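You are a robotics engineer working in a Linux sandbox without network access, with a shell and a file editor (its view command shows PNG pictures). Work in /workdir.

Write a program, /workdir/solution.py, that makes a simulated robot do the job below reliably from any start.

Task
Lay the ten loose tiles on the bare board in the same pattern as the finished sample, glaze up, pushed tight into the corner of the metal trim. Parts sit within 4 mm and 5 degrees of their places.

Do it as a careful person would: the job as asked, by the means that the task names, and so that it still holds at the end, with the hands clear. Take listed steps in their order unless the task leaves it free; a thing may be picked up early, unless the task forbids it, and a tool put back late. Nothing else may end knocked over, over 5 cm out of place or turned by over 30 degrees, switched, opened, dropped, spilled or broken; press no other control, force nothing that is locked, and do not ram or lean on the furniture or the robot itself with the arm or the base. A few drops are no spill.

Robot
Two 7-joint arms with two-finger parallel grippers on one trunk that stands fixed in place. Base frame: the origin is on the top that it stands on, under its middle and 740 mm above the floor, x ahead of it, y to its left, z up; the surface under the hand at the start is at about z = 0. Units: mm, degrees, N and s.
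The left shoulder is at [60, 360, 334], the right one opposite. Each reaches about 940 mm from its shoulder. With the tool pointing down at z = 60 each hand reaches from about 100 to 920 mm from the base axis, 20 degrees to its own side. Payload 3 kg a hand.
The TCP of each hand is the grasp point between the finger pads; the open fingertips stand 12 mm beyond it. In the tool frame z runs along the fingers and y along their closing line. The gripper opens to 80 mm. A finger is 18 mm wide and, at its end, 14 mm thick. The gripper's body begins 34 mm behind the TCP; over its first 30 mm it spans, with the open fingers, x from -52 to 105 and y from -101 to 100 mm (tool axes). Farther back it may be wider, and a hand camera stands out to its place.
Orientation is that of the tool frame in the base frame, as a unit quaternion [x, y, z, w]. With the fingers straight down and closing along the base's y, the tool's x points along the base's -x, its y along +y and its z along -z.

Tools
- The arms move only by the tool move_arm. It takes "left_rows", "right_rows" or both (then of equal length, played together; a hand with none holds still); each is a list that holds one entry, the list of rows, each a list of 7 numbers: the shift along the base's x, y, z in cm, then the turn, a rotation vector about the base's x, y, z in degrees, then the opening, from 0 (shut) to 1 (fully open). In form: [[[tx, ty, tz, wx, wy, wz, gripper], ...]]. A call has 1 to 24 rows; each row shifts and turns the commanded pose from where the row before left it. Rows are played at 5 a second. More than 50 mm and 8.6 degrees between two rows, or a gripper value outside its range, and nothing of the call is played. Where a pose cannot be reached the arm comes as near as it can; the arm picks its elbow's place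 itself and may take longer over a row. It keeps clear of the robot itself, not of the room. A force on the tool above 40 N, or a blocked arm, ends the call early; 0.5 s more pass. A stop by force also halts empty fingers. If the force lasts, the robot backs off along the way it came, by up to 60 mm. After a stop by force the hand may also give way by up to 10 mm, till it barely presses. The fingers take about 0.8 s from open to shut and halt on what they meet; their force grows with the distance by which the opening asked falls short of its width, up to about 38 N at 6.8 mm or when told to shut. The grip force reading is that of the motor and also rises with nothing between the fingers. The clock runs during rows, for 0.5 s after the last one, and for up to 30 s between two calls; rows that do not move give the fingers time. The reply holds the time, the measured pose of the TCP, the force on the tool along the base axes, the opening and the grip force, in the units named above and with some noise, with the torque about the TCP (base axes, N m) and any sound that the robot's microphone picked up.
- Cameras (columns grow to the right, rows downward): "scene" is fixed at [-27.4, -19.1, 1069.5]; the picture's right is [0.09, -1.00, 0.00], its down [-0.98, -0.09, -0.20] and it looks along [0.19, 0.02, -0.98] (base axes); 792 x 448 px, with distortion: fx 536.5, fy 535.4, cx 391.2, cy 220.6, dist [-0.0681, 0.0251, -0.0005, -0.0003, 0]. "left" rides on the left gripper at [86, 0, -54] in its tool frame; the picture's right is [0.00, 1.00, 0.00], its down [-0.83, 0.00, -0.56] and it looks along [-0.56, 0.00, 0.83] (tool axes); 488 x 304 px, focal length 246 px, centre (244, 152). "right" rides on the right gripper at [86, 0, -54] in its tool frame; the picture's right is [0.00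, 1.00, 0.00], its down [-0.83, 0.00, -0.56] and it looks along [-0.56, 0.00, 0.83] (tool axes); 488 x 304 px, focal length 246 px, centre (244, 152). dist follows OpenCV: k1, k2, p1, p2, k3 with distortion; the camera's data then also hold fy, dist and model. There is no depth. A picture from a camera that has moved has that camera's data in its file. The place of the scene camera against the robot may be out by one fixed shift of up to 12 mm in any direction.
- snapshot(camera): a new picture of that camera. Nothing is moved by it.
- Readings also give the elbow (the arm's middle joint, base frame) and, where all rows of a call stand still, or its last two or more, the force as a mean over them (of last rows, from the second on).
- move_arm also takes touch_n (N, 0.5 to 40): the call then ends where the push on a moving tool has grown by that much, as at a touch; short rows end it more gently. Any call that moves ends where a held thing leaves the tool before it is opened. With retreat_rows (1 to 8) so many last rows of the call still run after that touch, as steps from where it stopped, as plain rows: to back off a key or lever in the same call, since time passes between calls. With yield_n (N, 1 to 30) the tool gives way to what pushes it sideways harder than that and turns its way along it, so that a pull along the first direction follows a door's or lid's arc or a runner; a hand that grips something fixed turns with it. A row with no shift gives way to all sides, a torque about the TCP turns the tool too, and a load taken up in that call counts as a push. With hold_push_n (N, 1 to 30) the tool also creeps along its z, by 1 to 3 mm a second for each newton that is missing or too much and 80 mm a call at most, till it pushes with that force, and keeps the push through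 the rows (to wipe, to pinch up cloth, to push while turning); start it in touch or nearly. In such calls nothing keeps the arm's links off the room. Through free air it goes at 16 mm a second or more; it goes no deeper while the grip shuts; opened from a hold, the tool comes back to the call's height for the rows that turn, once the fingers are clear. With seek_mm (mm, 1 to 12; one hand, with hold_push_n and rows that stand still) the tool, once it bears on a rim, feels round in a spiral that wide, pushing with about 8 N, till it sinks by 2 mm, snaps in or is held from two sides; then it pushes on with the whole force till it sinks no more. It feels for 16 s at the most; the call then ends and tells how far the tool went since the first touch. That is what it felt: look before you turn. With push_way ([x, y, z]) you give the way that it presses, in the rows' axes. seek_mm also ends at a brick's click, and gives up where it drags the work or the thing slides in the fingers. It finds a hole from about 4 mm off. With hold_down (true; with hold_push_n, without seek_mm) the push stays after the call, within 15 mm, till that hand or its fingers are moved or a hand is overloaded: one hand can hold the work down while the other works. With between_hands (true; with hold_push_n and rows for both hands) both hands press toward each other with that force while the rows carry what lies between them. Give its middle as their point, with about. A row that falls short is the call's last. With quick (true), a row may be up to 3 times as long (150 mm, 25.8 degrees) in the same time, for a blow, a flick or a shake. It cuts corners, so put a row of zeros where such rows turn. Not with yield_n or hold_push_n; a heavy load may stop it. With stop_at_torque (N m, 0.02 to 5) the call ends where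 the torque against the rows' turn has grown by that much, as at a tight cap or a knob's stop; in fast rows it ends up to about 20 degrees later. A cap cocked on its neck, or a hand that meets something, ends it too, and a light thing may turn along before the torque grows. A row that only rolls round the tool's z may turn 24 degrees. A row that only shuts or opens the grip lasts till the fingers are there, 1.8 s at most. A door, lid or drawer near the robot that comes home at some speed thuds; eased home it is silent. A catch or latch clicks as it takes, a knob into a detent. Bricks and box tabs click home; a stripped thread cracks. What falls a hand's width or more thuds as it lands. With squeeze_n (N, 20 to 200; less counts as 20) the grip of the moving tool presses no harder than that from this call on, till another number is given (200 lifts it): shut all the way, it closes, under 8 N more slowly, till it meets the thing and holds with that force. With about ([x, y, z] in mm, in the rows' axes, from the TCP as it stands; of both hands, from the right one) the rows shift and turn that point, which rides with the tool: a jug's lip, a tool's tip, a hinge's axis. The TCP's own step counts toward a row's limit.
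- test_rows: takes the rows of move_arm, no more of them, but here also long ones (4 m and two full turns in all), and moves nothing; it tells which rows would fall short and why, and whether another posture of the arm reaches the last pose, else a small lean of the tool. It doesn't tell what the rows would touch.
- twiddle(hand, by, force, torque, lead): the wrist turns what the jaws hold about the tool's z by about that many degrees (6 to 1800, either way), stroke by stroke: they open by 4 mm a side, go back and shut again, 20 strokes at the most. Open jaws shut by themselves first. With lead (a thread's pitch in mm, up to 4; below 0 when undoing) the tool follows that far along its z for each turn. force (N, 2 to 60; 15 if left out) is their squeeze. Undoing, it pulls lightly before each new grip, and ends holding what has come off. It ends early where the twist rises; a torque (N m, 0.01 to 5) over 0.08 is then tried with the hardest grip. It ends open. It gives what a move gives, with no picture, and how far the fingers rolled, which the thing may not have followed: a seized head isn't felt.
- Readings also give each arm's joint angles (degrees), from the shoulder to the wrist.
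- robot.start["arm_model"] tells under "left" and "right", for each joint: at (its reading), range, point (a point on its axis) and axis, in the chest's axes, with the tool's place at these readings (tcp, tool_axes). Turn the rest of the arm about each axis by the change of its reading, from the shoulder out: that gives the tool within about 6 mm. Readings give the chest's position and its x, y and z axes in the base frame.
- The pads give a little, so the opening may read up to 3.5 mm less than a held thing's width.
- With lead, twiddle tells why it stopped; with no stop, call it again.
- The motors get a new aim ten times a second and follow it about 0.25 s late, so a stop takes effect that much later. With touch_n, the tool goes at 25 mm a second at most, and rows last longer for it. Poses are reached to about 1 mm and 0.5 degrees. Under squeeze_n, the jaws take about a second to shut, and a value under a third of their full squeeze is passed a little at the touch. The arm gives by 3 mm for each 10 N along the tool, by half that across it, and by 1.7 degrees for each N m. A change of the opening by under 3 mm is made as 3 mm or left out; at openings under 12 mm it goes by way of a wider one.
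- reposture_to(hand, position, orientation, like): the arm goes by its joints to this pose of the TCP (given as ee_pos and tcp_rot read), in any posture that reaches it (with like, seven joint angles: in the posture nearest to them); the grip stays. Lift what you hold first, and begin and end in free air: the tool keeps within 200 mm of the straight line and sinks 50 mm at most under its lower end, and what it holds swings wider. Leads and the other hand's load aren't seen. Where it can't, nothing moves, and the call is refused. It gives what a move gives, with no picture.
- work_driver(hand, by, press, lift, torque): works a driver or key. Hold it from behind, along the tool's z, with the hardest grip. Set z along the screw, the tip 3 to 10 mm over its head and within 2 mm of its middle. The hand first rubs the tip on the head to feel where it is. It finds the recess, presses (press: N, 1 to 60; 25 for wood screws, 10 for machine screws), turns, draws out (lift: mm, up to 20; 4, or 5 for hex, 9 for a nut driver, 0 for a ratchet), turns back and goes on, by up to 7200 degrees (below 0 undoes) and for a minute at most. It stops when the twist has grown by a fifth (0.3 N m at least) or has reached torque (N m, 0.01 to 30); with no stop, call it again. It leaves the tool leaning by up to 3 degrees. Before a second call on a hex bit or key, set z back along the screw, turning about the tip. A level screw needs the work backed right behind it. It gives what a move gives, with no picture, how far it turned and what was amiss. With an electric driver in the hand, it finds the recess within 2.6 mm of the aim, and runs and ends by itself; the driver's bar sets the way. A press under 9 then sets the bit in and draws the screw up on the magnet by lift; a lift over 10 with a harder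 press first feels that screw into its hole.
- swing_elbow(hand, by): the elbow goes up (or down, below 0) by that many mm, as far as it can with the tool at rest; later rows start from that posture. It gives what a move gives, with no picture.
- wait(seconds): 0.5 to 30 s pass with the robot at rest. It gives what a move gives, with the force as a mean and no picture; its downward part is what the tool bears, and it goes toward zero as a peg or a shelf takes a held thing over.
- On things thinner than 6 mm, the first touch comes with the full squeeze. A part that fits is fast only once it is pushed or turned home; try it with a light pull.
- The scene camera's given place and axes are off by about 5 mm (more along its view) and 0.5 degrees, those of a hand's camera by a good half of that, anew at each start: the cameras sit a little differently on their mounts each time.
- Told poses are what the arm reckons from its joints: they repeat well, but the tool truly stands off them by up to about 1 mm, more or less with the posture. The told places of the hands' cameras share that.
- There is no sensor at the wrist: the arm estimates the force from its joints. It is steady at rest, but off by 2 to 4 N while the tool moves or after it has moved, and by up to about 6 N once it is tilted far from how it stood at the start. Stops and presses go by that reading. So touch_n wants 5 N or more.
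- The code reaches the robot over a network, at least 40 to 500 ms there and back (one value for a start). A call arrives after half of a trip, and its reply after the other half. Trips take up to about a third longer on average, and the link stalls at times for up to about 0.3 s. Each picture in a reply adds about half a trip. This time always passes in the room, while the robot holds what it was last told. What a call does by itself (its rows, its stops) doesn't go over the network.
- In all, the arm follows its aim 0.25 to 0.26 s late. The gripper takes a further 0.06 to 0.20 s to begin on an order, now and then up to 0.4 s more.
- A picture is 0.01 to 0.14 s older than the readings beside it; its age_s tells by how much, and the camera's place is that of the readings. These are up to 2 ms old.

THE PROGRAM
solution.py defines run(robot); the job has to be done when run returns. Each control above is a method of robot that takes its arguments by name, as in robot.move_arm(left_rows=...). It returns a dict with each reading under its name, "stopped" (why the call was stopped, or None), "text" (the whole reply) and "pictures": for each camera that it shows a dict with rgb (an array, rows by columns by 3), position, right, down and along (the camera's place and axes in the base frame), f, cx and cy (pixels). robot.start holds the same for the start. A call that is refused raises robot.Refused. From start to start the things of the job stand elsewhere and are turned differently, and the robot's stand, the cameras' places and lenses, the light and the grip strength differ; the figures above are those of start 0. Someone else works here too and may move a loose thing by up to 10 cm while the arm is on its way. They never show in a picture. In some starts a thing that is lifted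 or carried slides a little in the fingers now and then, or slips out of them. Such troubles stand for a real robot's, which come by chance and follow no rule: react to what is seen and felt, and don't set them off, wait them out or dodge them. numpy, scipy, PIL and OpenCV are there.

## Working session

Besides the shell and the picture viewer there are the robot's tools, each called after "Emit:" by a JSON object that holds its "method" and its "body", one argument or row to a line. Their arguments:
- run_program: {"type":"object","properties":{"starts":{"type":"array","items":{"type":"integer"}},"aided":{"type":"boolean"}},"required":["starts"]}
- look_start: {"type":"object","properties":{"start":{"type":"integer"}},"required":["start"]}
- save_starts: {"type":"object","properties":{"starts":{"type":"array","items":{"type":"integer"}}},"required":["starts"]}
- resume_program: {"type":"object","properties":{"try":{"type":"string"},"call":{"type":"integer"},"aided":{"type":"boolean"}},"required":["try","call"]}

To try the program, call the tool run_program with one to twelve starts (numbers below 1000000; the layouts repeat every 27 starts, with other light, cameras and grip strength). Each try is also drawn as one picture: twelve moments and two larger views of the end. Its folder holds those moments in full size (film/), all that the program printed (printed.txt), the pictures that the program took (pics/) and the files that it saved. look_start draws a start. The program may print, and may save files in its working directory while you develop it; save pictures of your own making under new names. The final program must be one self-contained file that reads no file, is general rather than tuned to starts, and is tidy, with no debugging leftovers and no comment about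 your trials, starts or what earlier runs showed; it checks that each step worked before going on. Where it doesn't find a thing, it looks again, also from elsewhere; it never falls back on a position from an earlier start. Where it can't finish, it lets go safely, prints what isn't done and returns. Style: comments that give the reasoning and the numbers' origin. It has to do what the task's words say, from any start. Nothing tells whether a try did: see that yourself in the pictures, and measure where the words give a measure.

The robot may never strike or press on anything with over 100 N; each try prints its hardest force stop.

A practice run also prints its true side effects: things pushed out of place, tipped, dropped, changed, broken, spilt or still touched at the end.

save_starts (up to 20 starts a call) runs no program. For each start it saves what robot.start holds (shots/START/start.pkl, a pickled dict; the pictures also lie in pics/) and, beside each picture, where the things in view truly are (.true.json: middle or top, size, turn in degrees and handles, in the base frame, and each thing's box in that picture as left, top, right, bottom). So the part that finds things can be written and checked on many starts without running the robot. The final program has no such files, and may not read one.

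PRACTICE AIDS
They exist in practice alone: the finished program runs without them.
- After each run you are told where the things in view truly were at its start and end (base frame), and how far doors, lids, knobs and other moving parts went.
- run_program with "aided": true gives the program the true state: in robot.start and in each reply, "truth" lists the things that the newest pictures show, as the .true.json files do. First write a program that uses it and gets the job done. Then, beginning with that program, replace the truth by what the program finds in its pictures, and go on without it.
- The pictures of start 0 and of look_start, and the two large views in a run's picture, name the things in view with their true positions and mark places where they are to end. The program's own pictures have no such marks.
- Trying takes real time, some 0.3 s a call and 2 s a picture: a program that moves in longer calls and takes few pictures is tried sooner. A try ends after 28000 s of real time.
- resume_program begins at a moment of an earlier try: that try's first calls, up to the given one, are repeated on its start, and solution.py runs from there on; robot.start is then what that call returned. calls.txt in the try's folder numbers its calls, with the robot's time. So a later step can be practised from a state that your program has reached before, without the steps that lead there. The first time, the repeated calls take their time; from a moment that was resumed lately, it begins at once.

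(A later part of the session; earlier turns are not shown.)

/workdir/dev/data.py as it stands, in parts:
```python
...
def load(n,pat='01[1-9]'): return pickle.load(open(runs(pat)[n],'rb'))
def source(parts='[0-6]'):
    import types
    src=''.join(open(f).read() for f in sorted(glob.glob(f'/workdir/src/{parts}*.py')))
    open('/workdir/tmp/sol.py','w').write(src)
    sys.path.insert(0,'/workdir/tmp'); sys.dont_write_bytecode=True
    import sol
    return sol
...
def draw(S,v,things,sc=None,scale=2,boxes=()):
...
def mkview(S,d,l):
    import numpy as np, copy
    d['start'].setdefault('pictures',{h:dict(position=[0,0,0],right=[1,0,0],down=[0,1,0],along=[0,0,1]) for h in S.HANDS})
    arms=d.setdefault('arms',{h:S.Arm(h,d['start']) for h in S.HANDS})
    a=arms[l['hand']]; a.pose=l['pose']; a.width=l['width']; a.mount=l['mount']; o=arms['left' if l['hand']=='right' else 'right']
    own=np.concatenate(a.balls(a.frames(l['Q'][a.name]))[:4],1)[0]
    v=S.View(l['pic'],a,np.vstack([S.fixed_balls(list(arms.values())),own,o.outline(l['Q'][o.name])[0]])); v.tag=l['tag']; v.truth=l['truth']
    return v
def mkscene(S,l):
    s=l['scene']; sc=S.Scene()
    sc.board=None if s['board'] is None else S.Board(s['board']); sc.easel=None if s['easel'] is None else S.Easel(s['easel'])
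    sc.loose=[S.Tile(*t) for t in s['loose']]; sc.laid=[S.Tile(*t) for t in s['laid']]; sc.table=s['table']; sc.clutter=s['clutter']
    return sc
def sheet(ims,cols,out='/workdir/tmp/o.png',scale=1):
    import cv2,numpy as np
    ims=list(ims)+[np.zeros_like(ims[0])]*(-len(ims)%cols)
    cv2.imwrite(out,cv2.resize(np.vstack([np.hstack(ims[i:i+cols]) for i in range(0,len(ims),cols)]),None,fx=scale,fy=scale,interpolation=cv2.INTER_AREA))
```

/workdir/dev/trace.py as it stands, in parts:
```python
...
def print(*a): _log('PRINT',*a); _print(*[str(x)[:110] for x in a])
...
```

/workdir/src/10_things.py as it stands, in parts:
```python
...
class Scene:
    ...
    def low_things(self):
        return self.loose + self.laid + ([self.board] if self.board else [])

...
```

```bash
cd /workdir; cut -c1-200 runs/015_start137/log.txt | sed -n 1,175p
```

```text
[58 96s] get_to_know easel [527.5 -17.5   0.    0.    0. ] board [228.8 -47.6   0.   75.2   0. ] missing [] clutter [([285.0, -996.0], [342.0, 552.0, 272.0]), ([246.0, -693.0], [90.0, 84.0, 122.0]), (
[58 96s] working_spot ([array([228.8, -47.6,  75.2]), array([252. , -53.8,  75.2])], np.float64(3.1)) (67s)
[60 130s] correction board [-0.   0.4] -0.0 q[1.0] 
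[62 132s] lower [316.7 -70.5  26.7] off [-0.4  0.5 -0.1] dF [ 1.9 -0.5 -1.2]
[64 134s] move_arm | stops so far: 1, the hardest at 40 N stopped in row 2 (left hand): the force on the tool passed its limit at 40 N (the readings are from after the stop); the commanded pose is now
[64 134s] PRINT Looking again: stopped in row 2 (left hand): the force on the tool passed its limit at 40 N (the readings are from after the stop); the commanded pose is now the measured one.
[73 150s] take_stock board [235.5 -49.2   0.   75.2   0. ] g[371 382   0  72   0] g[ 168 -271    0   79    0] w[324 172   0 170   0] w[ 311 -424    0   54    0] w[ 464 -268    0   91    0] g[202 238  
[80 165s] correction board [-0.4  0.1] 0.0 q[1.0] 
[82 167s] lower [323.  -72.4  26.7] off [-0.1  0.1 -0.3] dF [ 0.8  0.1 -0.8]
[84 169s] move_arm | stops so far: 2, the hardest at 40 N stopped in row 1 (right hand): the force on the tool passed its limit at 40 N (the readings are from after the stop); the commanded pose is no
[84 169s] PRINT Looking again: stopped in row 1 (right hand): the force on the tool passed its limit at 40 N (the readings are from after the stop); the commanded pose is now the measured one.
[93 180s] take_stock board [240.9 -50.7   0.   75.1   0. ] g[371 382   0  72   0] g[ 168 -271    0   79    0] w[324 173   0 171   0] w[ 311 -424    0   54    0] w[ 464 -268    0   91    0] g[202 238  
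[93 180s] fetch yellow square tile l[496.5 171.3  14.  -96.6   0. ]c0.0 -> l[ 298.1 -125.4   26.7  165.1    0. ]c0.0 grip -0 cost 1.6 (3s)
[100 197s] correction yellow square tile [-0.5  0.2] -0.4 q[0.81] 
[102 200s] lower [496.  171.6  14. ] off [0.5 0.  0.1] dF [-1.4  0.8  1.3]
[108 210s] in hand [ 0.2  0.   0.2 -0.  -0.5 -0. ] [1.0]
[108 210s] correction board [ 0.2 -0.4] -0.1 q[1.0] 
[110 212s] lower [ 298.4 -125.8   26.7] off [0.  0.2 0.2] dF [ 0.7  0.7 -1.1]
[115 218s] correction board [-0.  -1.1] -0.2 q[1.0] 
[117 221s] lower [308.3 -88.3  26.7] off [-0.3  0.1 -0.1] dF [-1.8  1.2 -0.6]
[120 224s] stroke l[ 300.9 -115.1   71.7 -104.9    0. ]c0.0 F [0.8 4.6 2.7] 
[122 227s] correction board [ 0.1 -0.8] 0.0 q[1.0] 
[124 230s] lower [ 254.4 -137.3   26.7] off [ 0.  -0.3 -0.5] dF [-0.3  0.6  0.5]
[127 232s] stroke l[ 265.7 -139.6   71.7  -14.9    0. ]c0.0 F [-4.2  1.8 -0.9] 
[129 235s] inspect board [241.4 -51.   75.1] q[0.75] [-0.7  0.2  0.3] 
[129 235s] fetch white oblong tile l[ 464.2 -268.3   14.   -88.7    0. ]c0.4 -> l[ 297.6  -63.3   26.7 -104.9    0. ]c0.0 grip -0 cost 0.4 
[132 240s] correction white oblong tile [-0.4 -0.2] 0.0 q[0.9] 
[134 243s] lower [ 463.7 -268.5   14. ] off [0.5 0.3 0.2] dF [ 0.3  1.9 -0.4]
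[139 250s] in hand [-0.   0.   0.8 -0.   0.2  0. ] [0.87]
[139 250s] correction board [-0.6 -2.5] -0.3 q[0.89] 
[141 252s] lower [297.  -65.8  26.7] off [-0.1  0.5  0.3] dF [1.3 1.4 0.1]
[146 259s] correction board [ 0.5 -0.5] -0.0 q[0.94] 
[148 261s] lower [260.  -53.7  26.7] off [0.  0.2 0.1] dF [-3.   0.4  0.6]
[151 265s] stroke l[287.3 -60.6  71.7 -14.9   0. ]c0.0 F [-5.8  2.8  1.5] 
[153 268s] correction board [-0.  -0.4] -0.2 q[0.97] 
[155 271s] lower [335.7  -6.1  26.7] off [-0.   0.3  0.5] dF [-0.1  1.   0.3]
[158 273s] stroke l[ 332.7  -17.1   71.7 -104.9    0. ]c0.0 F [ 1.1  1.7 -0.5] 
[160 275s] inspect board [241.6 -51.2  75.2] q[1.0] [-0.2 -0.1  0.1] 
[160 275s] fetch white oblong tile l[325.  172.5  15.9  -9.4  15. ]c0.1 -> l[ 235.1 -101.    28.6 -104.8   15. ]c0.1 grip 1 cost 1.5 (2s)
[163 281s] correction white oblong tile [ 1.  -1.1] -0.2 q[0.75] 
[165 284s] lower [326.  171.5  15.9] off [-0.   0.1  0.3] dF [1.1 0.2 1.2]
[169 289s] in hand [-0.1  0.   0.3 -0.   0.1 -0. ] [0.67]
[169 289s] correction board [-0.3  0. ] -0.1 q[0.78] 
[171 292s] lower [ 234.9 -101.    28.6] off [-0.1 -0.6  0.3] dF [-0.1  2.4  0.1]
[176 298s] correction board [-0.8 -0. ] -0.0 q[1.0] 
[178 300s] lower [196.5 -89.7  26.7] off [-0.1 -0.4 -0.3] dF [-1.6  0.  -1.4]
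[181 304s] stroke l[225.1 -97.   71.7 -14.8   0. ]c0.0 F [-5.5  2.2  2.4] 
[183 307s] correction board [-0.3 -0.7] -0.2 q[0.93] 
[185 310s] lower [273.2 -42.8  26.7] off [-0.3 -0.1  0.2] dF [ 0.8 -0.1 -0.4]
[188 312s] stroke l[ 270.5  -53.5   71.7 -104.8    0. ]c0.0 F [ 1.1  4.1 -1. ] 
[190 314s] inspect board [241.9 -51.4  75.1] q[1.0] [-1.7  0.6  0. ] 
[192 317s] correction board [-0.2 -0.1] 0.1 q[0.95] 
[194 320s] lower [ 216.3 -101.9   26.7] off [ 0.2 -0.4 -0.1] dF [-1.4  0.6 -0.2]
[197 322s] stroke l[ 224.3 -103.8   71.7  -14.9    0. ]c0.0 F [-6.6  3.1  3. ] 
[201 326s] inspect board [241.6 -51.5  75.1] q[0.98] [-0.2  0.4  0.1] 
[201 326s] fetch blue square tile l[474.4 334.7  14.    6.5   0. ]c0.0 -> l[ 200.3 -100.    26.7  165.1    0. ]c0.0 grip -0 cost 0.2 
[205 333s] correction blue square tile [0.6 0.3] 0.1 q[0.89] 
[207 336s] lower [475. 335.  14.] off [ 0.2 -0.4 -0.2] dF [-2.9 -0.3  1.1]
[213 346s] in hand [-0.6  0.   1.   0.   0.7  0. ] [0.96]
[213 346s] correction board [ 0.1 -0.3] -0.0 q[0.93] 
[215 348s] lower [ 200.3 -100.3   26.7] off [ 0.2 -0.2 -0.1] dF [-0.9  0.4  0.5]
[220 355s] correction board [ 0.1 -0. ] -0.2 q[0.92] 
[222 358s] lower [210.5 -61.8  26.7] off [-0.1 -0.5 -0.5] dF [0.6 0.6 0.4]
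[225 361s] stroke l[ 203.   -89.6   71.7 -104.9    0. ]c0.0 F [0.7 6.5 0.6] 
[227 363s] correction board [-0.  -0.4] 0.1 q[0.97] 
[229 366s] lower [ 156.4 -111.5   26.7] off [-0.2  0.3 -0.2] dF [-0.2  0.8  1.2]
[232 369s] stroke l[ 167.9 -114.1   71.7  165.1    0. ]c0.2 F [-5.8  1.4 -0.4] 
[234 370s] inspect board [242.1 -51.   75.2] q[1.0] [-1.2 -1.1 -0.3] 
[238 374s] inspect board [241.6 -51.5  75.1] q[0.91] [-1.1 -1.7  0.2] 
[242 378s] inspect board [241.4 -51.4  75.1] q[0.81] [-0.5  0.3 -0.2] 
[242 378s] fetch blue square tile l[ 342.2 -252.8   14.     8.7    0. ]c0.0 -> l[150.8 -86.8  26.7 165.1   0. ]c0.3 grip -0 cost 1.3 
[245 383s] correction blue square tile [ 0.7 -0.1] -0.1 q[0.94] 
[247 386s] lower [ 342.9 -252.9   14. ] off [ 0.1  0.1 -0.3] dF [2.8 1.2 1.4]
[251 393s] in hand [-0.   0.   0.7  0.  -0.4  0. ] [1.0]
[251 393s] correction board [ 0.3 -0.3] -0.0 q[0.88] 
[253 395s] lower [151.1 -87.1  26.7] off [ 0.4 -0.3 -0.4] dF [-1.2 -0.8 -0.3]
[258 400s] correction board [ 0.4 -0.3] 0.0 q[0.98] 
[260 403s] lower [162.6 -44.1  26.7] off [-0.1 -0.1 -0.1] dF [ 0.5  1.2 -0.7]
[263 406s] stroke l[154.8 -71.7  71.7 165.1   0. ]c0.5 F [1.4 4.7 2.1] 
[265 408s] correction board [ 0.  -0.5] 0.2 q[0.95] 
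[267 410s] lower [107.  -98.4  26.7] off [ 0.1 -0.2 -0.6] dF [-0.6 -1.8  1.8]
[270 413s] stroke l[ 118.4 -101.    71.7  165.1    0. ]c1.0 F [-4.3  3.3  0.3] 
[272 415s] inspect board [241.8 -51.7  75.4] q[0.94] [-0.9  0.  -0.2] 
[272 415s] fetch green oblong tile l[371.3 381.5  14.   71.7   0. ]c1.5 -> l[188.4 -44.5  26.7 165.4   0. ]c0.0 grip -0 cost 3.7 (5s)
[275 425s] correction green oblong tile [0.4 0.2] -0.2 q[0.94] 
[277 427s] lower [371.7 381.7  14. ] off [ 0.2 -0.6  0.1] dF [-1.2 -1.1 -0.4]
[283 438s] PRINT Looking again: a move was refused: it found no way there; nothing moved.
[285 444s] in hand [ 0.8  0.   0.1 -0.   0.3 -0. ] [0.95]
[287 446s] lower [371.3 381.5  14. ] off [-0.3 -0.7  0.1] dF [ 3.1 -0.4 -0.3]
[302 474s] take_stock board [241.8 -51.7   0.   75.4   0. ] g[ 168 -271    0   79    0] w[ 311 -424    0   54    0] g[202 238   0   2   0] y[ 441 -410    0   52    0] g[371 382   0  72   0] 
[302 474s] fetch green oblong tile r[ 201.7  237.6   14.  -177.8    0. ]c0.1 -> r[188.4 -44.5  26.7 165.4   0. ]c1.2 grip -0 cost 4.3 (5s)
[305 482s] correction green oblong tile [-0.8  0.5] -0.2 q[0.94] 
[307 484s] lower [200.8 238.1  14. ] off [-0.1  0.4 -0.1] dF [-1.  -0.9  0.6]
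[311 490s] in hand [-0.2 -0.   0.5  0.  -0.1 -0. ] [0.94]
[311 490s] correction board [-0.4  0.7] -0.4 q[0.92] 
[313 492s] lower [188.1 -43.8  26.7] off [ 0.  -0.  -0.3] dF [-0.9  1.8 -0.5]
[318 496s] correction board [0.1 0.8] -0.8 q[0.87] 
[320 499s] lower [199.8  -0.6  26.7] off [-0.1 -0.  -0.5] dF [-1.4  0.7  1.2]
[323 502s] stroke r[192.4 -29.3  71.7 165.4   0. ]c0.9 F [ 1.9  3.2 -2.1] 
[331 523s] correction board [0.8 0.1] 0.4 q[0.74] 
[333 526s] lower [121.9 -49.5  28.6] off [0.4 0.4 0.2] dF [-1.4  2.4 -0.7]
[336 528s] stroke l[132.5 -52.6  73.6 165.4  15. ]c3.0 F [-7.4  0.4  3.1] 
[338 530s] inspect board [241.8 -51.5  75.2] q[0.97] [ 0.9 -0.6 -0.1] 
[338 530s] fetch green oblong tile l[371.3 381.5  14.   71.7   0. ]c1.5 -> l[251.   -6.9  26.7 165.2   0. ]c0.0 grip -0 cost 1.6 
[341 537s] correction green oblong tile [-0.4  0.1] -0.3 q[0.94] 
[343 539s] lower [370.9 381.6  14. ] off [ 0.1 -0.3 -0.3] dF [-0.6  2.3  1.5]
[347 544s] PRINT Looking again: a move was refused: it found no way there; nothing moved.
[363 574s] take_stock board [241.8 -51.5   0.   75.2   0. ] g[ 168 -271    0   79    0] w[ 311 -424    0   54    0] y[ 441 -410    0   52    0] g[271 198   0  19   0] 
[363 574s] fetch green oblong tile r[270.9 198.2  14.   19.1   0. ]c0.0 -> r[251.   -6.9  26.7 165.2   0. ]c0.0 grip -0 cost 0.3 
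[366 582s] correction green oblong tile [0.2 0.4] 0.1 q[0.88] 
[368 585s] lower [271.  198.6  14. ] off [-0.1  0.1 -0.6] dF [ 0.  -1.3 -1.3]
[372 592s] in hand [-0.2 -0.   0.   0.   0.2  0. ] [0.88]
[372 592s] correction board [-1.  -0.1] -0.1 q[0.68] 
[374 594s] lower [250.   -7.   26.7] off [-0.2 -0.1  0.1] dF [-0.3  1.   0.7]
[379 601s] correction board [-0.3  0.4] -0.2 q[0.97] 
[381 604s] lower [260.7  31.7  26.7] off [ 0.2  0.  -0.4] dF [-0.4 -0.5 -1.3]
[384 607s] stroke r[253.7   3.5  71.7  75.2   0. ]c0.0 F [1.9 3.2 1.9] 
[386 610s] correction board [-1.3  0. ] 0.3 q[0.77] 
[388 613s] lower [180.7 -11.4  26.7] off [ 0.4 -0.2 -0.2] dF [-0.1  0.8 -0.1]
[391 615s] stroke r[193.5 -14.5  71.7 165.2   0. ]c0.3 F [-2.8  0.4 -0.1] 
[393 617s] inspect board [241.4 -51.5  75.2] q[0.88] [-0.9 -0.5  0.7] 
[393 617s] fetch green oblong tile l[ 174.3 -235.2   14.  -100.9    0. ]c1.0 -> l[278.1  38.6  26.7 -14.8   0. ]c0.1 grip -36 cost 3.9 
[401 637s] correction green oblong tile [0.2 0.3] -0.2 q[0.9] 
[403 640s] lower [ 174.6 -235.    14. ] off [ 0.  -0.4 -0.4] dF [1.  0.4 0.8]
[407 645s] in hand [-3.8  0.  -6.9  0.  14.3 -0. ] [0.92]
[407 645s] correction board [ 4.  -1.9] -1.5 q[0.86] 
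[409 647s] move_arm | stops so far: 2, the hardest at 40 N stopped in row 4 (left hand): the force on the tool changed by as much as was asked
[409 647s] lower [281.7  36.9  25. ] off [-0.2 -0.1  1.8] dF [-0.6 -0.4 -0.9]
[414 654s] correction board [ 1. -1.] -0.4 q[0.98] 
[416 657s] lower [323.9  66.6  26.7] off [ 0.2  0.3 -0.5] dF [-0.4  0.2  0. ]
[419 660s] stroke l[ 315.6   39.8   71.7 -104.8    0. ]c0.0 F [2.6 4.7 1.1] 
[421 663s] correction board [ 0.4 -0.1] 0.0 q[0.82] 
[423 666s] lower [244.3  24.8  26.7] off [ 0.3  0.6 -0.3] dF [1.7 1.  0. ]
[426 668s] stroke l[255.3  21.9  71.7 165.2   0. ]c0.1 F [-2.5  0.7 -0.7] 
[428 670s] inspect board [242.2 -51.8  75.1] q[0.9] [-0.6 -1.2  0.4] 
[432 674s] inspect board [242.2 -51.7  75. ] q[0.86] [-0.5 -0.1 -0.1] 
[432 674s] fetch yellow square tile r[ 440.6 -410.    14.    52.2    0. ]c0.2 -> r[239.7  48.9  26.7 165.    0. ]c0.0 grip -0 cost 1.8 
[438 689s] correction yellow square tile [-0.3  0.7] -0.5 q[0.97] 
[440 692s] lower [ 440.3 -409.3   14. ] off [-0.5  0.5 -0.4] dF [-0.7 -0.8  1.2]
[446 700s] in hand [-0.2  0.   0.8 -0.   0.2 -0. ] [0.96]
[446 700s] correction board [-0.6  0.7] -0.1 q[0.67] 
[448 702s] lower [239.1  49.5  26.7] off [-0.2 -0.  -0.3] dF [0.4 0.7 0.9]
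[453 708s] correction board [0.2 0.5] -0.0 q[0.87] 
[455 711s] lower [250.2  87.5  26.7] off [-0.3 -0.   0.2] dF [0.1 0.  0.7]
[458 714s] stroke r[242.5  59.2  71.7  75.    0. ]c0.0 F [-0.7  3.8 -0.5] 
[460 717s] correction board [-0.9 -0.1] 0.4 q[0.71] 
[462 720s] lower [195.   37.8  26.7] off [-0.3  0.1  0.3] dF [ 0.7 -0.4  1.5]
[465 723s] stroke r[207.2  34.8  71.7 -15.    0. ]c0.0 F [-3.3  3.  -1.6] 
[467 724s] inspect board [241.9 -51.5  75. ] q[1.0] [-0.1 -0.3 -0. ] 
[467 724s] fetch white oblong tile r[ 311.7 -422.9   16.9   54.2   30. ]c0.6 -> r[163.   26.9  29.6  75.   30. ]c0.0 grip 2 cost 5.6 
[470 730s] correction white oblong tile [0.2 1.4] -0.4 q[0.92] 
[472 733s] lower [ 311.9 -421.5   16.9] off [ 0.  -0.2  0.1] dF [-0.2 -2.5 -0.5]
[476 739s] in hand [-1.9  0.   0.6  0.  -1.4  0. ] [0.92]
[476 739s] correction board [0.1 1.5] -0.4 q[0.93] 
[478 741s] lower [163.1  28.4  29.6] off [-0.6  0.1  0.1] dF [0.2 0.7 0.8]
[484 750s] correction board [-1.1 -0.8] 0.1 q[1.0] 
[486 753s] lower [124.9  34.2  28.6] off [ 0.4 -0.3 -0.3] dF [-2.9  0.8 -1.1]
[489 756s] stroke r[153.8  27.5  73.6 165.   15. ]c2.5 F [-2.6  1.4  1.5] 
[491 758s] correction board [-0.1 -0.6] -0.1 q[0.94] 
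[493 761s] lower [200.7  82.1  26.7] off [ 0.5 -0.1  0.3] dF [-0.9  1.3 -1.6]
[496 763s] stroke r[ 197.7   71.3   71.7 -105.     0. ]c0.0 F [2.3 5.6 0.7] 
[498 765s] inspect board [242.2 -51.3  75. ] q[1.0] [-0.3  0.1 -0.1] 
[504 777s] inspect board [241.8 -51.5  75. ] q[0.99] [ 1.6 -0.2  0.4] [-0.5 -2.7 -0.2] [-0.7  0.1  0.1] [-0.  -2.7 -0.9] [-0.2  0.  -0.5] [-1.1 -0.2 -2.3] [ 2.1 -0.3  0.3] [-0.5 -0.3 -0. ] [-0.4 -0.2 
[506 780s] correction board [-0.   0.2] 0.0 q[0.91] 
[508 782s] lower [323.1  44.5  26.7] off [0.4 0.3 0.3] dF [-0.7  0.6  1.5]
[511 785s] stroke r[321.2  37.2  71.7  75.    0. ]c0.0 F [ 1.7  6.2 -2.9] 
[511 785s] PRINT Looking again: a laid tile had come loose.
[519 801s] take_stock board [241.8 -51.5   0.   75.    0. ]  
[529 822s] inspect board [242.1 -51.7  74.9] q[0.98] [-0.2  0.4  0.1] [-0.1 -2.9 -0. ] [-0.6  0.1  0.5] [ 0.8 -1.8 -0. ] [ 0.4 -0.6 -0.6] [ 1.7 -0.7  1.3] [ 0.6 -0.  -2.4] [-0.5 -0.5  0.5] [-0.   0.1 
[532 830s] PRINT Done: all tiles lie tight in the sample's pattern.
[532 830s] real 511 cpu 114
```

```bash
cd /workdir; grep -hE "PRINT|move_arm|reposture|fetch|aside|working|in hand" runs/015_start135/log.txt | cut -c1-170 | sed -n 1,60p; sed -n 58,66p runs/015_start137/calls.txt; cat > tmp/v.py <<'E'
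import sys; sys.path.insert(0,'dev')
from data import *
S=source()
run,n=sys.argv[1],int(sys.argv[2]); tags=sys.argv[3].split(','); d=load(n,run); ims=[]
for l in d['log']:
    if l['tag'] in tags or any('-' in t and int(t.split('-')[0])<=int(l['tag'])<=int(t.split('-')[1]) for t in tags):
        v=mkview(S,d,l); sc=mkscene(S,l)
        im=draw(S,v,sc.low_things() if len(sys.argv)<5 else [],sc if sc.easel else None,scale=2)
        S.cv2.putText(im,l['tag']+l['hand'][0],(5,30),0,1,(0,255,255),2); ims.append(im)
cols=1 if len(ims)<2 else 2 if len(ims)<5 else 3 if len(ims)<13 else 4
sheet(ims,cols,scale=min(1,1.5/cols))
E
python3 tmp/v.py 015 137 60-80
```

```text
[56 108s] working_spot ([array([ 282.7, -121.4, -180. ])], np.float64(0.7)) 
[56 108s] fetch yellow square tile l[ 308.5 -282.3   14.   -82.8    0. ]c0.0 -> l[357.2 -63.9  26.7   0.    0. ]c0.0 grip -0 cost 0.3 
[65 124s] in hand [-0.1 -0.   0.8 -0.  -0.   0. ] [0.85]
[86 149s] fetch white oblong tile l[249.1  44.4  14.    1.5   0. ]c0.9 -> l[280.8 -64.   26.7 180.    0. ]c0.0 grip -0 cost 0.9 (2s)
[95 167s] in hand [ 0.1  0.   0.1  0.  -0.1 -0. ] [0.94]
[116 196s] fetch white oblong tile r[ 498.  -374.9   14.    52.9    0. ]c0.0 -> r[ 331.3 -115.2   26.7   -0.1    0. ]c0.5 grip -0 cost 1.6 
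[129 226s] in hand [ 0.1  0.   0.4  0.   0.1 -0. ] [0.88]
[160 281s] fetch blue square tile r[ 360.1 -434.8   15.9   -9.2   15. ]c0.1 -> r[ 359.5 -166.1   28.6   -0.    15. ]c0.2 grip 1 cost 2.6 (3s)
[170 298s] in hand [-0.3  0.   0.3  0.  -0.4 -0. ] [0.86]
[205 358s] fetch blue square tile l[513.7  73.8  15.9 -53.   15. ]c0.2 -> l[ 357.  -217.1   28.6    0.    15. ]c0.2 grip -1 cost 3.5 
[220 389s] in hand [ 0.9  0.   0.4  0.  -0.3  0. ] [1.0]
[252 435s] fetch green oblong tile r[144.3 171.7  14.  116.2   0. ]c0.0 -> r[ 290.4 -174.9   26.7  -90.     0. ]c1.4 grip -0 cost 2.2 (5s)
[261 453s] PRINT Looking again: a move was refused: it found no way there; nothing moved.
[263 455s] in hand [0.3 0.  0.7 0.  0.1 0. ] [0.96]
[275 480s] fetch green oblong tile r[144.8 171.8  14.  116.4   0. ]c0.0 -> r[ 290.4 -174.9   26.7   90.     0. ]c1.4 grip -0 cost 2.2 (5s)
[284 498s] PRINT Looking again: a move was refused: it found no way there; nothing moved.
[286 499s] in hand [-1.2 -0.   0.8 -0.  -0.2  0. ] [0.96]
[298 524s] fetch green oblong tile r[343.2 307.1  15.9 -42.1  15. ]c0.2 -> r[ 290.4 -173.7   28.6   90.    15. ]c0.3 grip 1 cost 2.5 (6s)
[308 548s] in hand [-0.4  0.   0.8  0.   0.4  0. ] [0.88]
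[332 587s] fetch green oblong tile r[146.  170.6  14.  116.3   0. ]c0.0 -> r[ 238.4 -124.5   26.7  -90.1    0. ]c1.4 grip -0 cost 2.2 
[346 617s] PRINT Looking again: a move was refused: it found no way there; nothing moved.
[348 619s] in hand [ 0.3  0.   1.3  0.  -0.1  0. ] [1.0]
[360 644s] fetch green oblong tile r[145.9 170.4  14.  116.3   0. ]c0.0 -> r[ 238.4 -124.5   26.7   89.9    0. ]c1.4 grip -0 cost 2.2 (3s)
[369 659s] PRINT Looking again: a move was refused: it found no way there; nothing moved.
[371 660s] in hand [-0.3  0.   0.8  0.  -0.2  0. ] [0.96]
[383 685s] fetch green oblong tile r[147.9 168.6  15.9 -63.6  15. ]c0.6 -> r[ 238.4 -123.3   28.6   89.9   15. ]c0.2 grip 1 cost 2.8 (4s)
[393 706s] in hand [-0.3  0.   0.4  0.   0.5 -0. ] [0.91]
[417 748s] fetch green oblong tile l[ 211.2 -304.1   15.9 -163.7   15. ]c0.6 -> l[187.3 -92.5  28.6  90.   15. ]c0.2 grip -19 cost 3.3 
[427 764s] in hand [-1.2  0.  -1.  -0.   1.9 -0. ] [0.34]
[427 764s] PRINT Looking again: the green oblong tile has slid in the fingers.
[430 770s] in hand [-3.9 -0.   4.6 -0.  -1.2  0. ] [0.23]
[441 792s] fetch green oblong tile l[ 210.9 -304.3   15.9 -163.1   15. ]c0.6 -> l[207.8 -21.3  28.6  82.8  15. ]c0.6 grip -19 cost 3.6 
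[451 810s] in hand [-7.2  0.   4.9  0.  -0.8 -0. ] [0.19]
[451 810s] PRINT Looking again: the green oblong tile has slid in the fingers.
[453 814s] in hand [-11.8   0.    6.3  -0.    0.9   0. ] [0.38]
[464 837s] fetch green oblong tile l[ 194.9 -309.3   15.9 -163.5   15. ]c1.8 -> l[210.4  -3.2  28.6  82.9  15. ]c0.6 grip -1 cost 3.8 
[475 856s] in hand [ 7.2  0.   2.1 -0.  -4.5 -0. ] [0.21]
[475 856s] PRINT Looking again: the green oblong tile has slid in the fingers.
[478 862s] in hand [-3.5 -0.  -3.6  0.   4.  -0. ] [0.15]
[493 892s] fetch green oblong tile r[ 196.  -309.2   15.9 -160.7   15. ]c2.7 -> r[212.    9.2  28.6 -98.   15. ]c0.1 grip -1 cost 4.9 
[503 912s] PRINT Looking again: a move was refused: it found no way there; nothing moved.
[506 917s] in hand [-2.7 -0.   1.   0.   0.5 -0. ] [0.0]
[512 934s] PRINT Not done: 7 tiles are laid.
58 95.9 s snapshot
59 129.8 s reposture_to
60 129.9 s snapshot
61 130.1 s test_rows
62 132.5 s move_arm
63 132.6 s test_rows
64 134.1 s move_arm
65 135.1 s move_arm
66 137.6 s reposture_to
```

View /workdir/tmp/o.png

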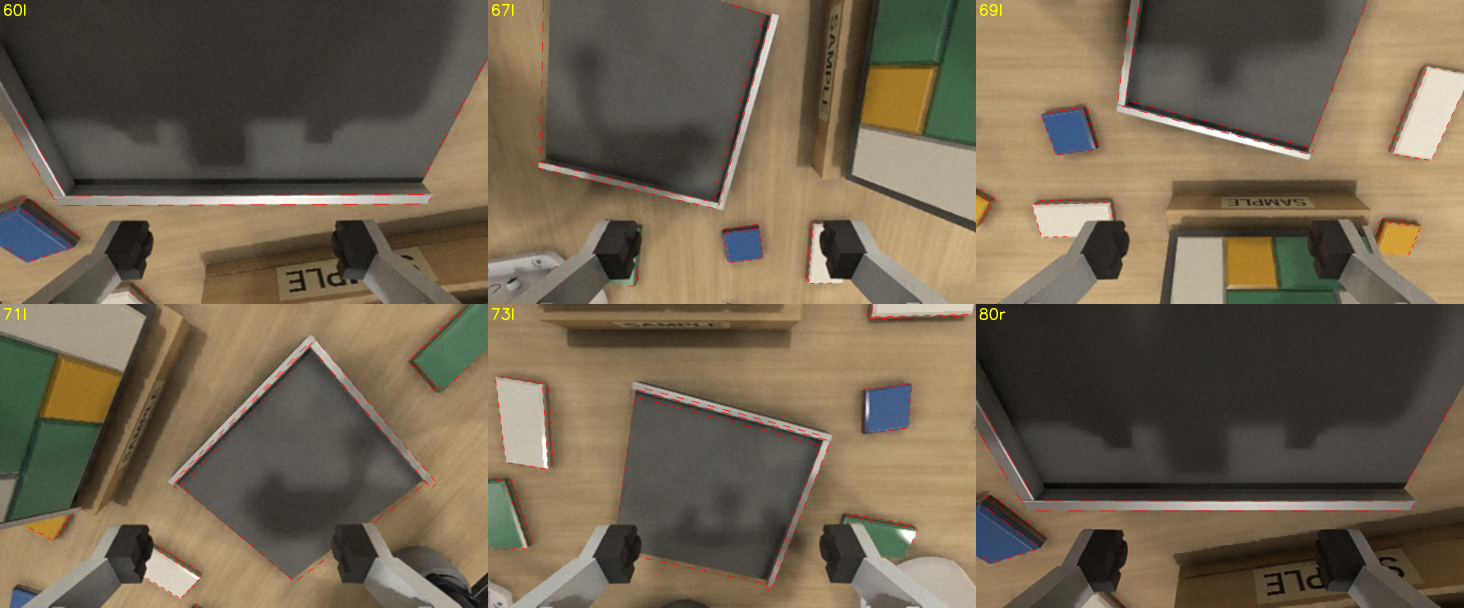

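```bash
cd /workdir; cat > solution.py <<'E'
import numpy as np
def run(robot):
    d=np.array([0.967,-0.255,0])
    def show(r): print(r['left_ee_pos'],r['left_wrist_force'],r['left_ft_torque'],r['left_gripper_width'],r['stopped'] and r['stopped'][:80])
    show(robot.start)
    for i in range(10):
        r=robot.move_arm(left_rows=[[[*(d*.2),0,0,0,1]]+[[0,0,0,0,0,0,1]]*2],touch_n=25); show(r)
    robot.snapshot(camera='left'); robot.snapshot(camera='scene')
    r=robot.move_arm(left_rows=[[[*(d*.2),0,0,0,1]]*6],touch_n=25); show(r)
    r=robot.move_arm(left_rows=[[[*(d*1.2),0,0,0,1]]],touch_n=25); show(r)
E
```

```text
(no output)
```

Emit:
{"method": "resume_program", "body": {
  "try": "015_start137",
  "call": 62
}}

```text
start 137: the program ran to its end; ended at 148 s after 14 calls; force stops 1, the hardest at 40 N; side effects: none; picture: runs/016_start137/film.png
truly, at the start (base frame, mm): bare backer board middle [229.0, -48.0, 12.0], turned 165.0 degrees; yellow square tile middle [440.0, -410.0, 6.0], turned 142.0 degrees; white oblong tile middle [324.0, 172.0, 6.0], turned 170.0 degrees; white oblong tile middle [464.0, -268.0, 6.0], turned 91.0 degrees; blue square tile middle [474.0, 335.0, 6.0], turned 96.0 degrees; blue square tile middle [342.0, -253.0, 6.0], turned -81.0 degrees; green oblong tile middle [371.0, 381.0, 6.0], turned -108.0 degrees; green oblong tile middle [167.0, -270.0, 6.0], turned 79.0 degrees; green oblong tile middle [202.0, 238.0, 6.0], turned 2.0 degrees; yellow square tile middle [496.0, 172.0, 6.0], turned 173.0 degrees; white oblong tile middle [310.0, -423.0, 6.0], turned -126.0 degrees; tile sample middle [527.0, -17.0, 127.0], turned -90.0 degrees
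truly, at the end (base frame, mm): bare backer board middle [255.0, -54.0, 12.0], turned 165.0 degrees; yellow square tile middle [440.0, -410.0, 6.0], turned 142.0 degrees; white oblong tile middle [464.0, -268.0, 6.0], turned 91.0 degrees; blue square tile middle [342.0, -253.0, 6.0], turned -81.0 degrees; green oblong tile middle [167.0, -270.0, 6.0], turned 79.0 degrees; green oblong tile middle [202.0, 238.0, 6.0], turned 2.0 degrees; white oblong tile middle [310.0, -423.0, 6.0], turned -126.0 degrees; tile sample middle [527.0, -17.0, 127.0], turned -90.0 degrees
[316.6, -70.1, 26.4] [3.1, 0.0, 0.1] [-0.03, 0.35, -0.01] 80.0 None
[318.4, -70.9, 26.4] [0.9, 0.2, -0.1] [-0.04, 0.14, -0.06] 80.0 None
[320.5, -71.0, 26.5] [0.4, -0.2, -0.7] [-0.04, 0.08, -0.03] 80.0 None
[321.8, -72.3, 26.6] [-1.3, -2.0, 0.8] [0.11, 0.25, 0.02] 80.0 None
[321.9, -72.3, 26.6] [-5.1, -1.3, 1.7] [0.13, 0.28, 0.05] 80.0 None
[324.5, -72.3, 27.0] [-5.4, 3.3, -0.2] [-0.11, 0.11, -0.08] 80.0 None
[326.2, -73.0, 27.3] [-5.4, 0.1, 1.3] [-0.05, 0.11, -0.09] 80.0 None
[328.3, -73.4, 27.2] [-5.0, 1.5, 1.1] [-0.04, 0.14, -0.06] 80.0 None
[330.5, -73.3, 27.1] [-4.1, 0.8, 1.1] [0.02, 0.12, 0.09] 80.0 None
[331.6, -73.7, 27.2] [-6.4, 2.8, 3.6] [-0.09, -0.01, 0.01] 80.0 None
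[333.9, -74.8, 27.2] [-5.9, 2.7, 4.1] [-0.03, 0.05, 0.01] 80.0 None
[345.2, -78.0, 26.8] [-5.3, 1.9, 2.6] [-0.05, 0.21, 0.04] 80.0 None
[347.4, -78.6, 27.5] [1.3, -0.8, 1.1] [-0.04, 0.31, 0.1] 80.0 stopped in row 1 (left hand): the force on the tool passed its limit at 40 N (th
```

```bash
cd /workdir; python3 tmp/v.py 015 135 427,451,475,506 x; cp tmp/o.png tmp/o1.png;  python3 tmp/v.py 015 137 407,476 x; python3 - <<'E'
import cv2,numpy as np,sys
sys.path.insert(0,'dev')
from data import *
cv2.imwrite('tmp/o.png',cv2.resize(np.vstack([cv2.imread('tmp/o1.png'),cv2.imread('tmp/o.png')]),None,fx=.75,fy=.75,interpolation=cv2.INTER_AREA))
for n in (135,137,138,147):
  d=load(n,'015')
  for l in d['log']:
    for t in l['truth'] or []:
        if t['name'].endswith('tile') and 28<t['centre'][2]<70 and np.linalg.norm(t['centre'][:2]-l['pose'][:2,3])<60 and (t['tilt']>1 or abs(l['pose'][2,3]-t['centre'][2]-8)>3): print(n,l['tag'],(t['centre']-l['pose'][:3,3]).round(),t['tilt'],t['foot_top_z'])
E
grep -B6 -A6 "left the tool" runs/015_start138/log.txt | cut -c1-220 | head -16
```

```text
135 427 [ -0.  18. -17.] 17 [23.0, 66.0]
135 430 [-16.  -6. -17.] 19 [21.0, 67.0]
135 451 [  2.  16. -17.] 20 [21.0, 67.0]
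135 453 [-15.  -5. -18.] 20 [20.0, 67.0]
135 475 [  0.   0. -12.] 24 [21.0, 75.0]
135 478 [ -1.   0. -12.] 25 [21.0, 76.0]
135 506 [ -0.  -1. -12.] 25 [22.0, 76.0]
137 407 [ 33.  -9. -17.] 14 [24.0, 61.0]
138 115 [  1.   0. -12.] 0 [41.0, 53.0]
138 182 [  2.  -0. -13.] 1 [40.0, 53.0]
138 439 [ -0.   0. -13.] 0 [40.0, 52.0]
[56 94s] get_to_know easel [581.  -38.1   0.  -10.8   0. ] board [ 286.4 -132.8    0.   170.9    0. ] missing [] clutter [([285.0, -1038.0], [432.0, 558.0, 362.0]), ([249.0, -801.0], [64.0, 88.0, 102.0]), ([267.0, -708.0
[56 94s] working_spot ([array([ 286.4, -132.8,  170.9])], np.float64(1.4)) 
[56 94s] fetch yellow square tile l[472.  185.2  14.   57.2   0. ]c0.0 -> l[369.  -87.8  26.7 170.9   0. ]c0.0 grip -0 cost 0.0 
[61 105s] correction yellow square tile [0.3 0.2] 0.2 q[0.89] 
[63 108s] lower [472.4 185.4  14. ] off [-0.3  0.   0.1] dF [-0.9 -0.2  0.9]
[66 111s] reposture_to | stopped (left hand): the held thing left the tool; the commanded pose is now the measured one
[66 111s] PRINT Looking again: stopped (left hand): the held thing left the tool; the commanded pose is now the measured one.
[75 128s] take_stock board [ 286.4 -132.8    0.   170.9    0. ] g[236 326   0 153   0] g[212 173   0 156   0] g[ 204 -332    0   28    0] w[ 310 -428    0    8    0] w[359 189   0  56   0] w[ 245 -564    0  147    0] b[3
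[75 128s] fetch yellow square tile l[469.8 185.5  14.   60.6   0. ]c0.0 -> l[369.  -87.8  26.7  -9.1   0. ]c0.0 grip -0 cost 0.0 
[78 137s] correction yellow square tile [0.1 0.2] 0.2 q[0.94] 
[80 140s] lower [469.9 185.8  14. ] off [-0.3  0.3  0. ] dF [-0.2  0.   0.5]
[85 146s] in hand [ 0.   0.  -0.1  0.   0.3  0. ] [0.88]
[85 146s] correction board [0.4 0. ] -0.1 q[1.0] 
--
[167 273s] take_stock board [ 286.6 -132.2    0.   170.9    0. ] g[236 326   0 153   0] g[212 173   0 156   0] g[ 204 -332    0   28    0] w[ 245 -564    0  148    0] b[343  52   0  40   0] y[ 417 -336    0   86    0] b[
[167 273s] fetch white oblong tile r[ 311.2 -428.6   14.  -171.6    0. ]c2.0 -> r[ 335.5 -133.4   26.7   -9.1    0. ]c0.7 grip -0 cost 3.5 (4s)
```

View /workdir/tmp/o.png

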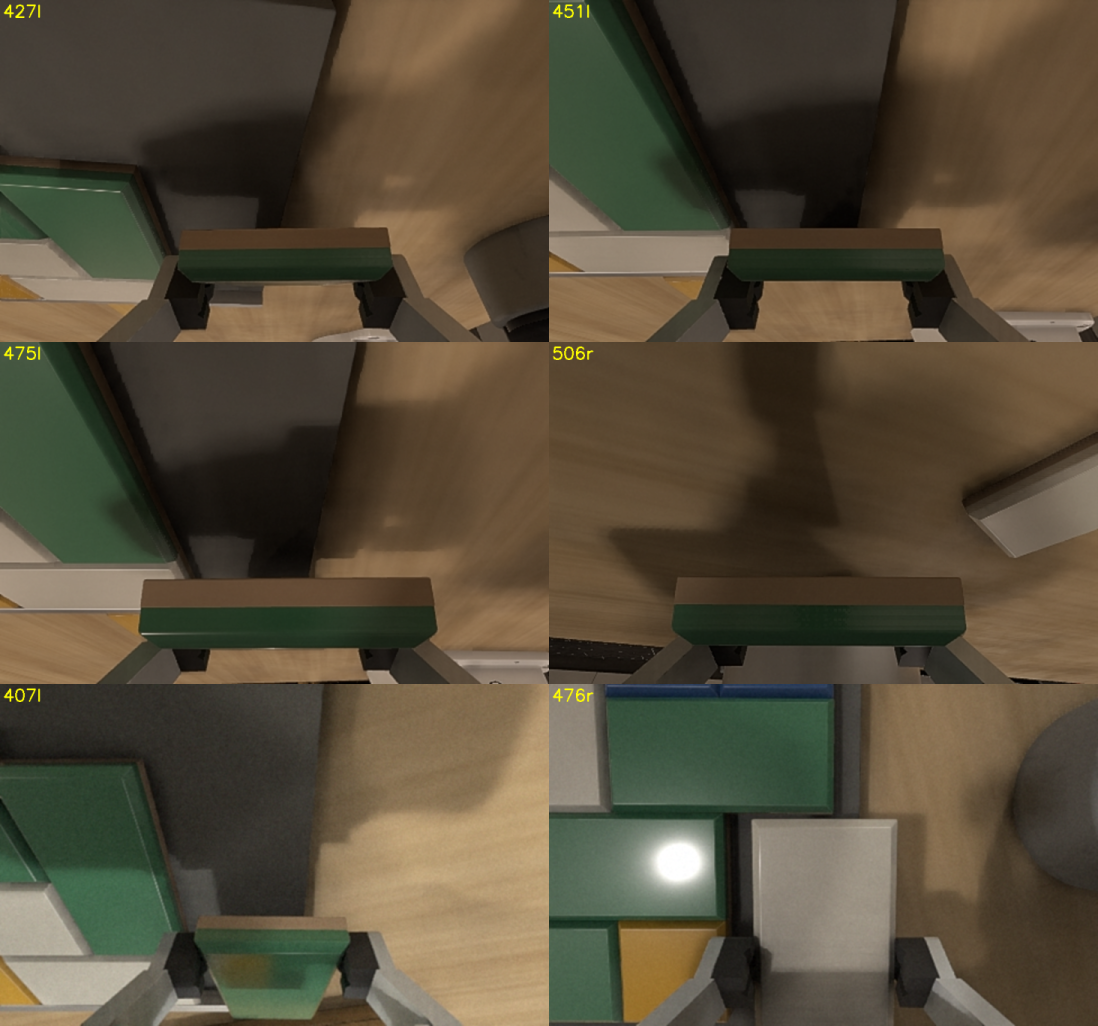

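```bash
cd /workdir; cat > tmp/a5.py <<'E'
import sys; sys.path.insert(0,'dev')
from data import *
import numpy as np, cv2
d=load(137,'015'); ims=[]
for lo,hi in ((75,85),(65,72)):
    L=[l for l in d['log'] if l['hand']=='left' and lo<l['width']<hi]
    m=np.mean([np.asarray(l['pic']['rgb'],float) for l in L],0); print(len(L))
    for x0 in (95 if lo>70 else 108,312 if lo>70 else 300):
        ims.append(cv2.resize(np.clip((m[205:295,x0:x0+80,::-1]/130)**.8*255,0,255).astype(np.uint8),None,fx=5,fy=5,interpolation=cv2.INTER_CUBIC))
sheet(ims,4)
E
python3 tmp/a5.py
```

```text
18
8
```

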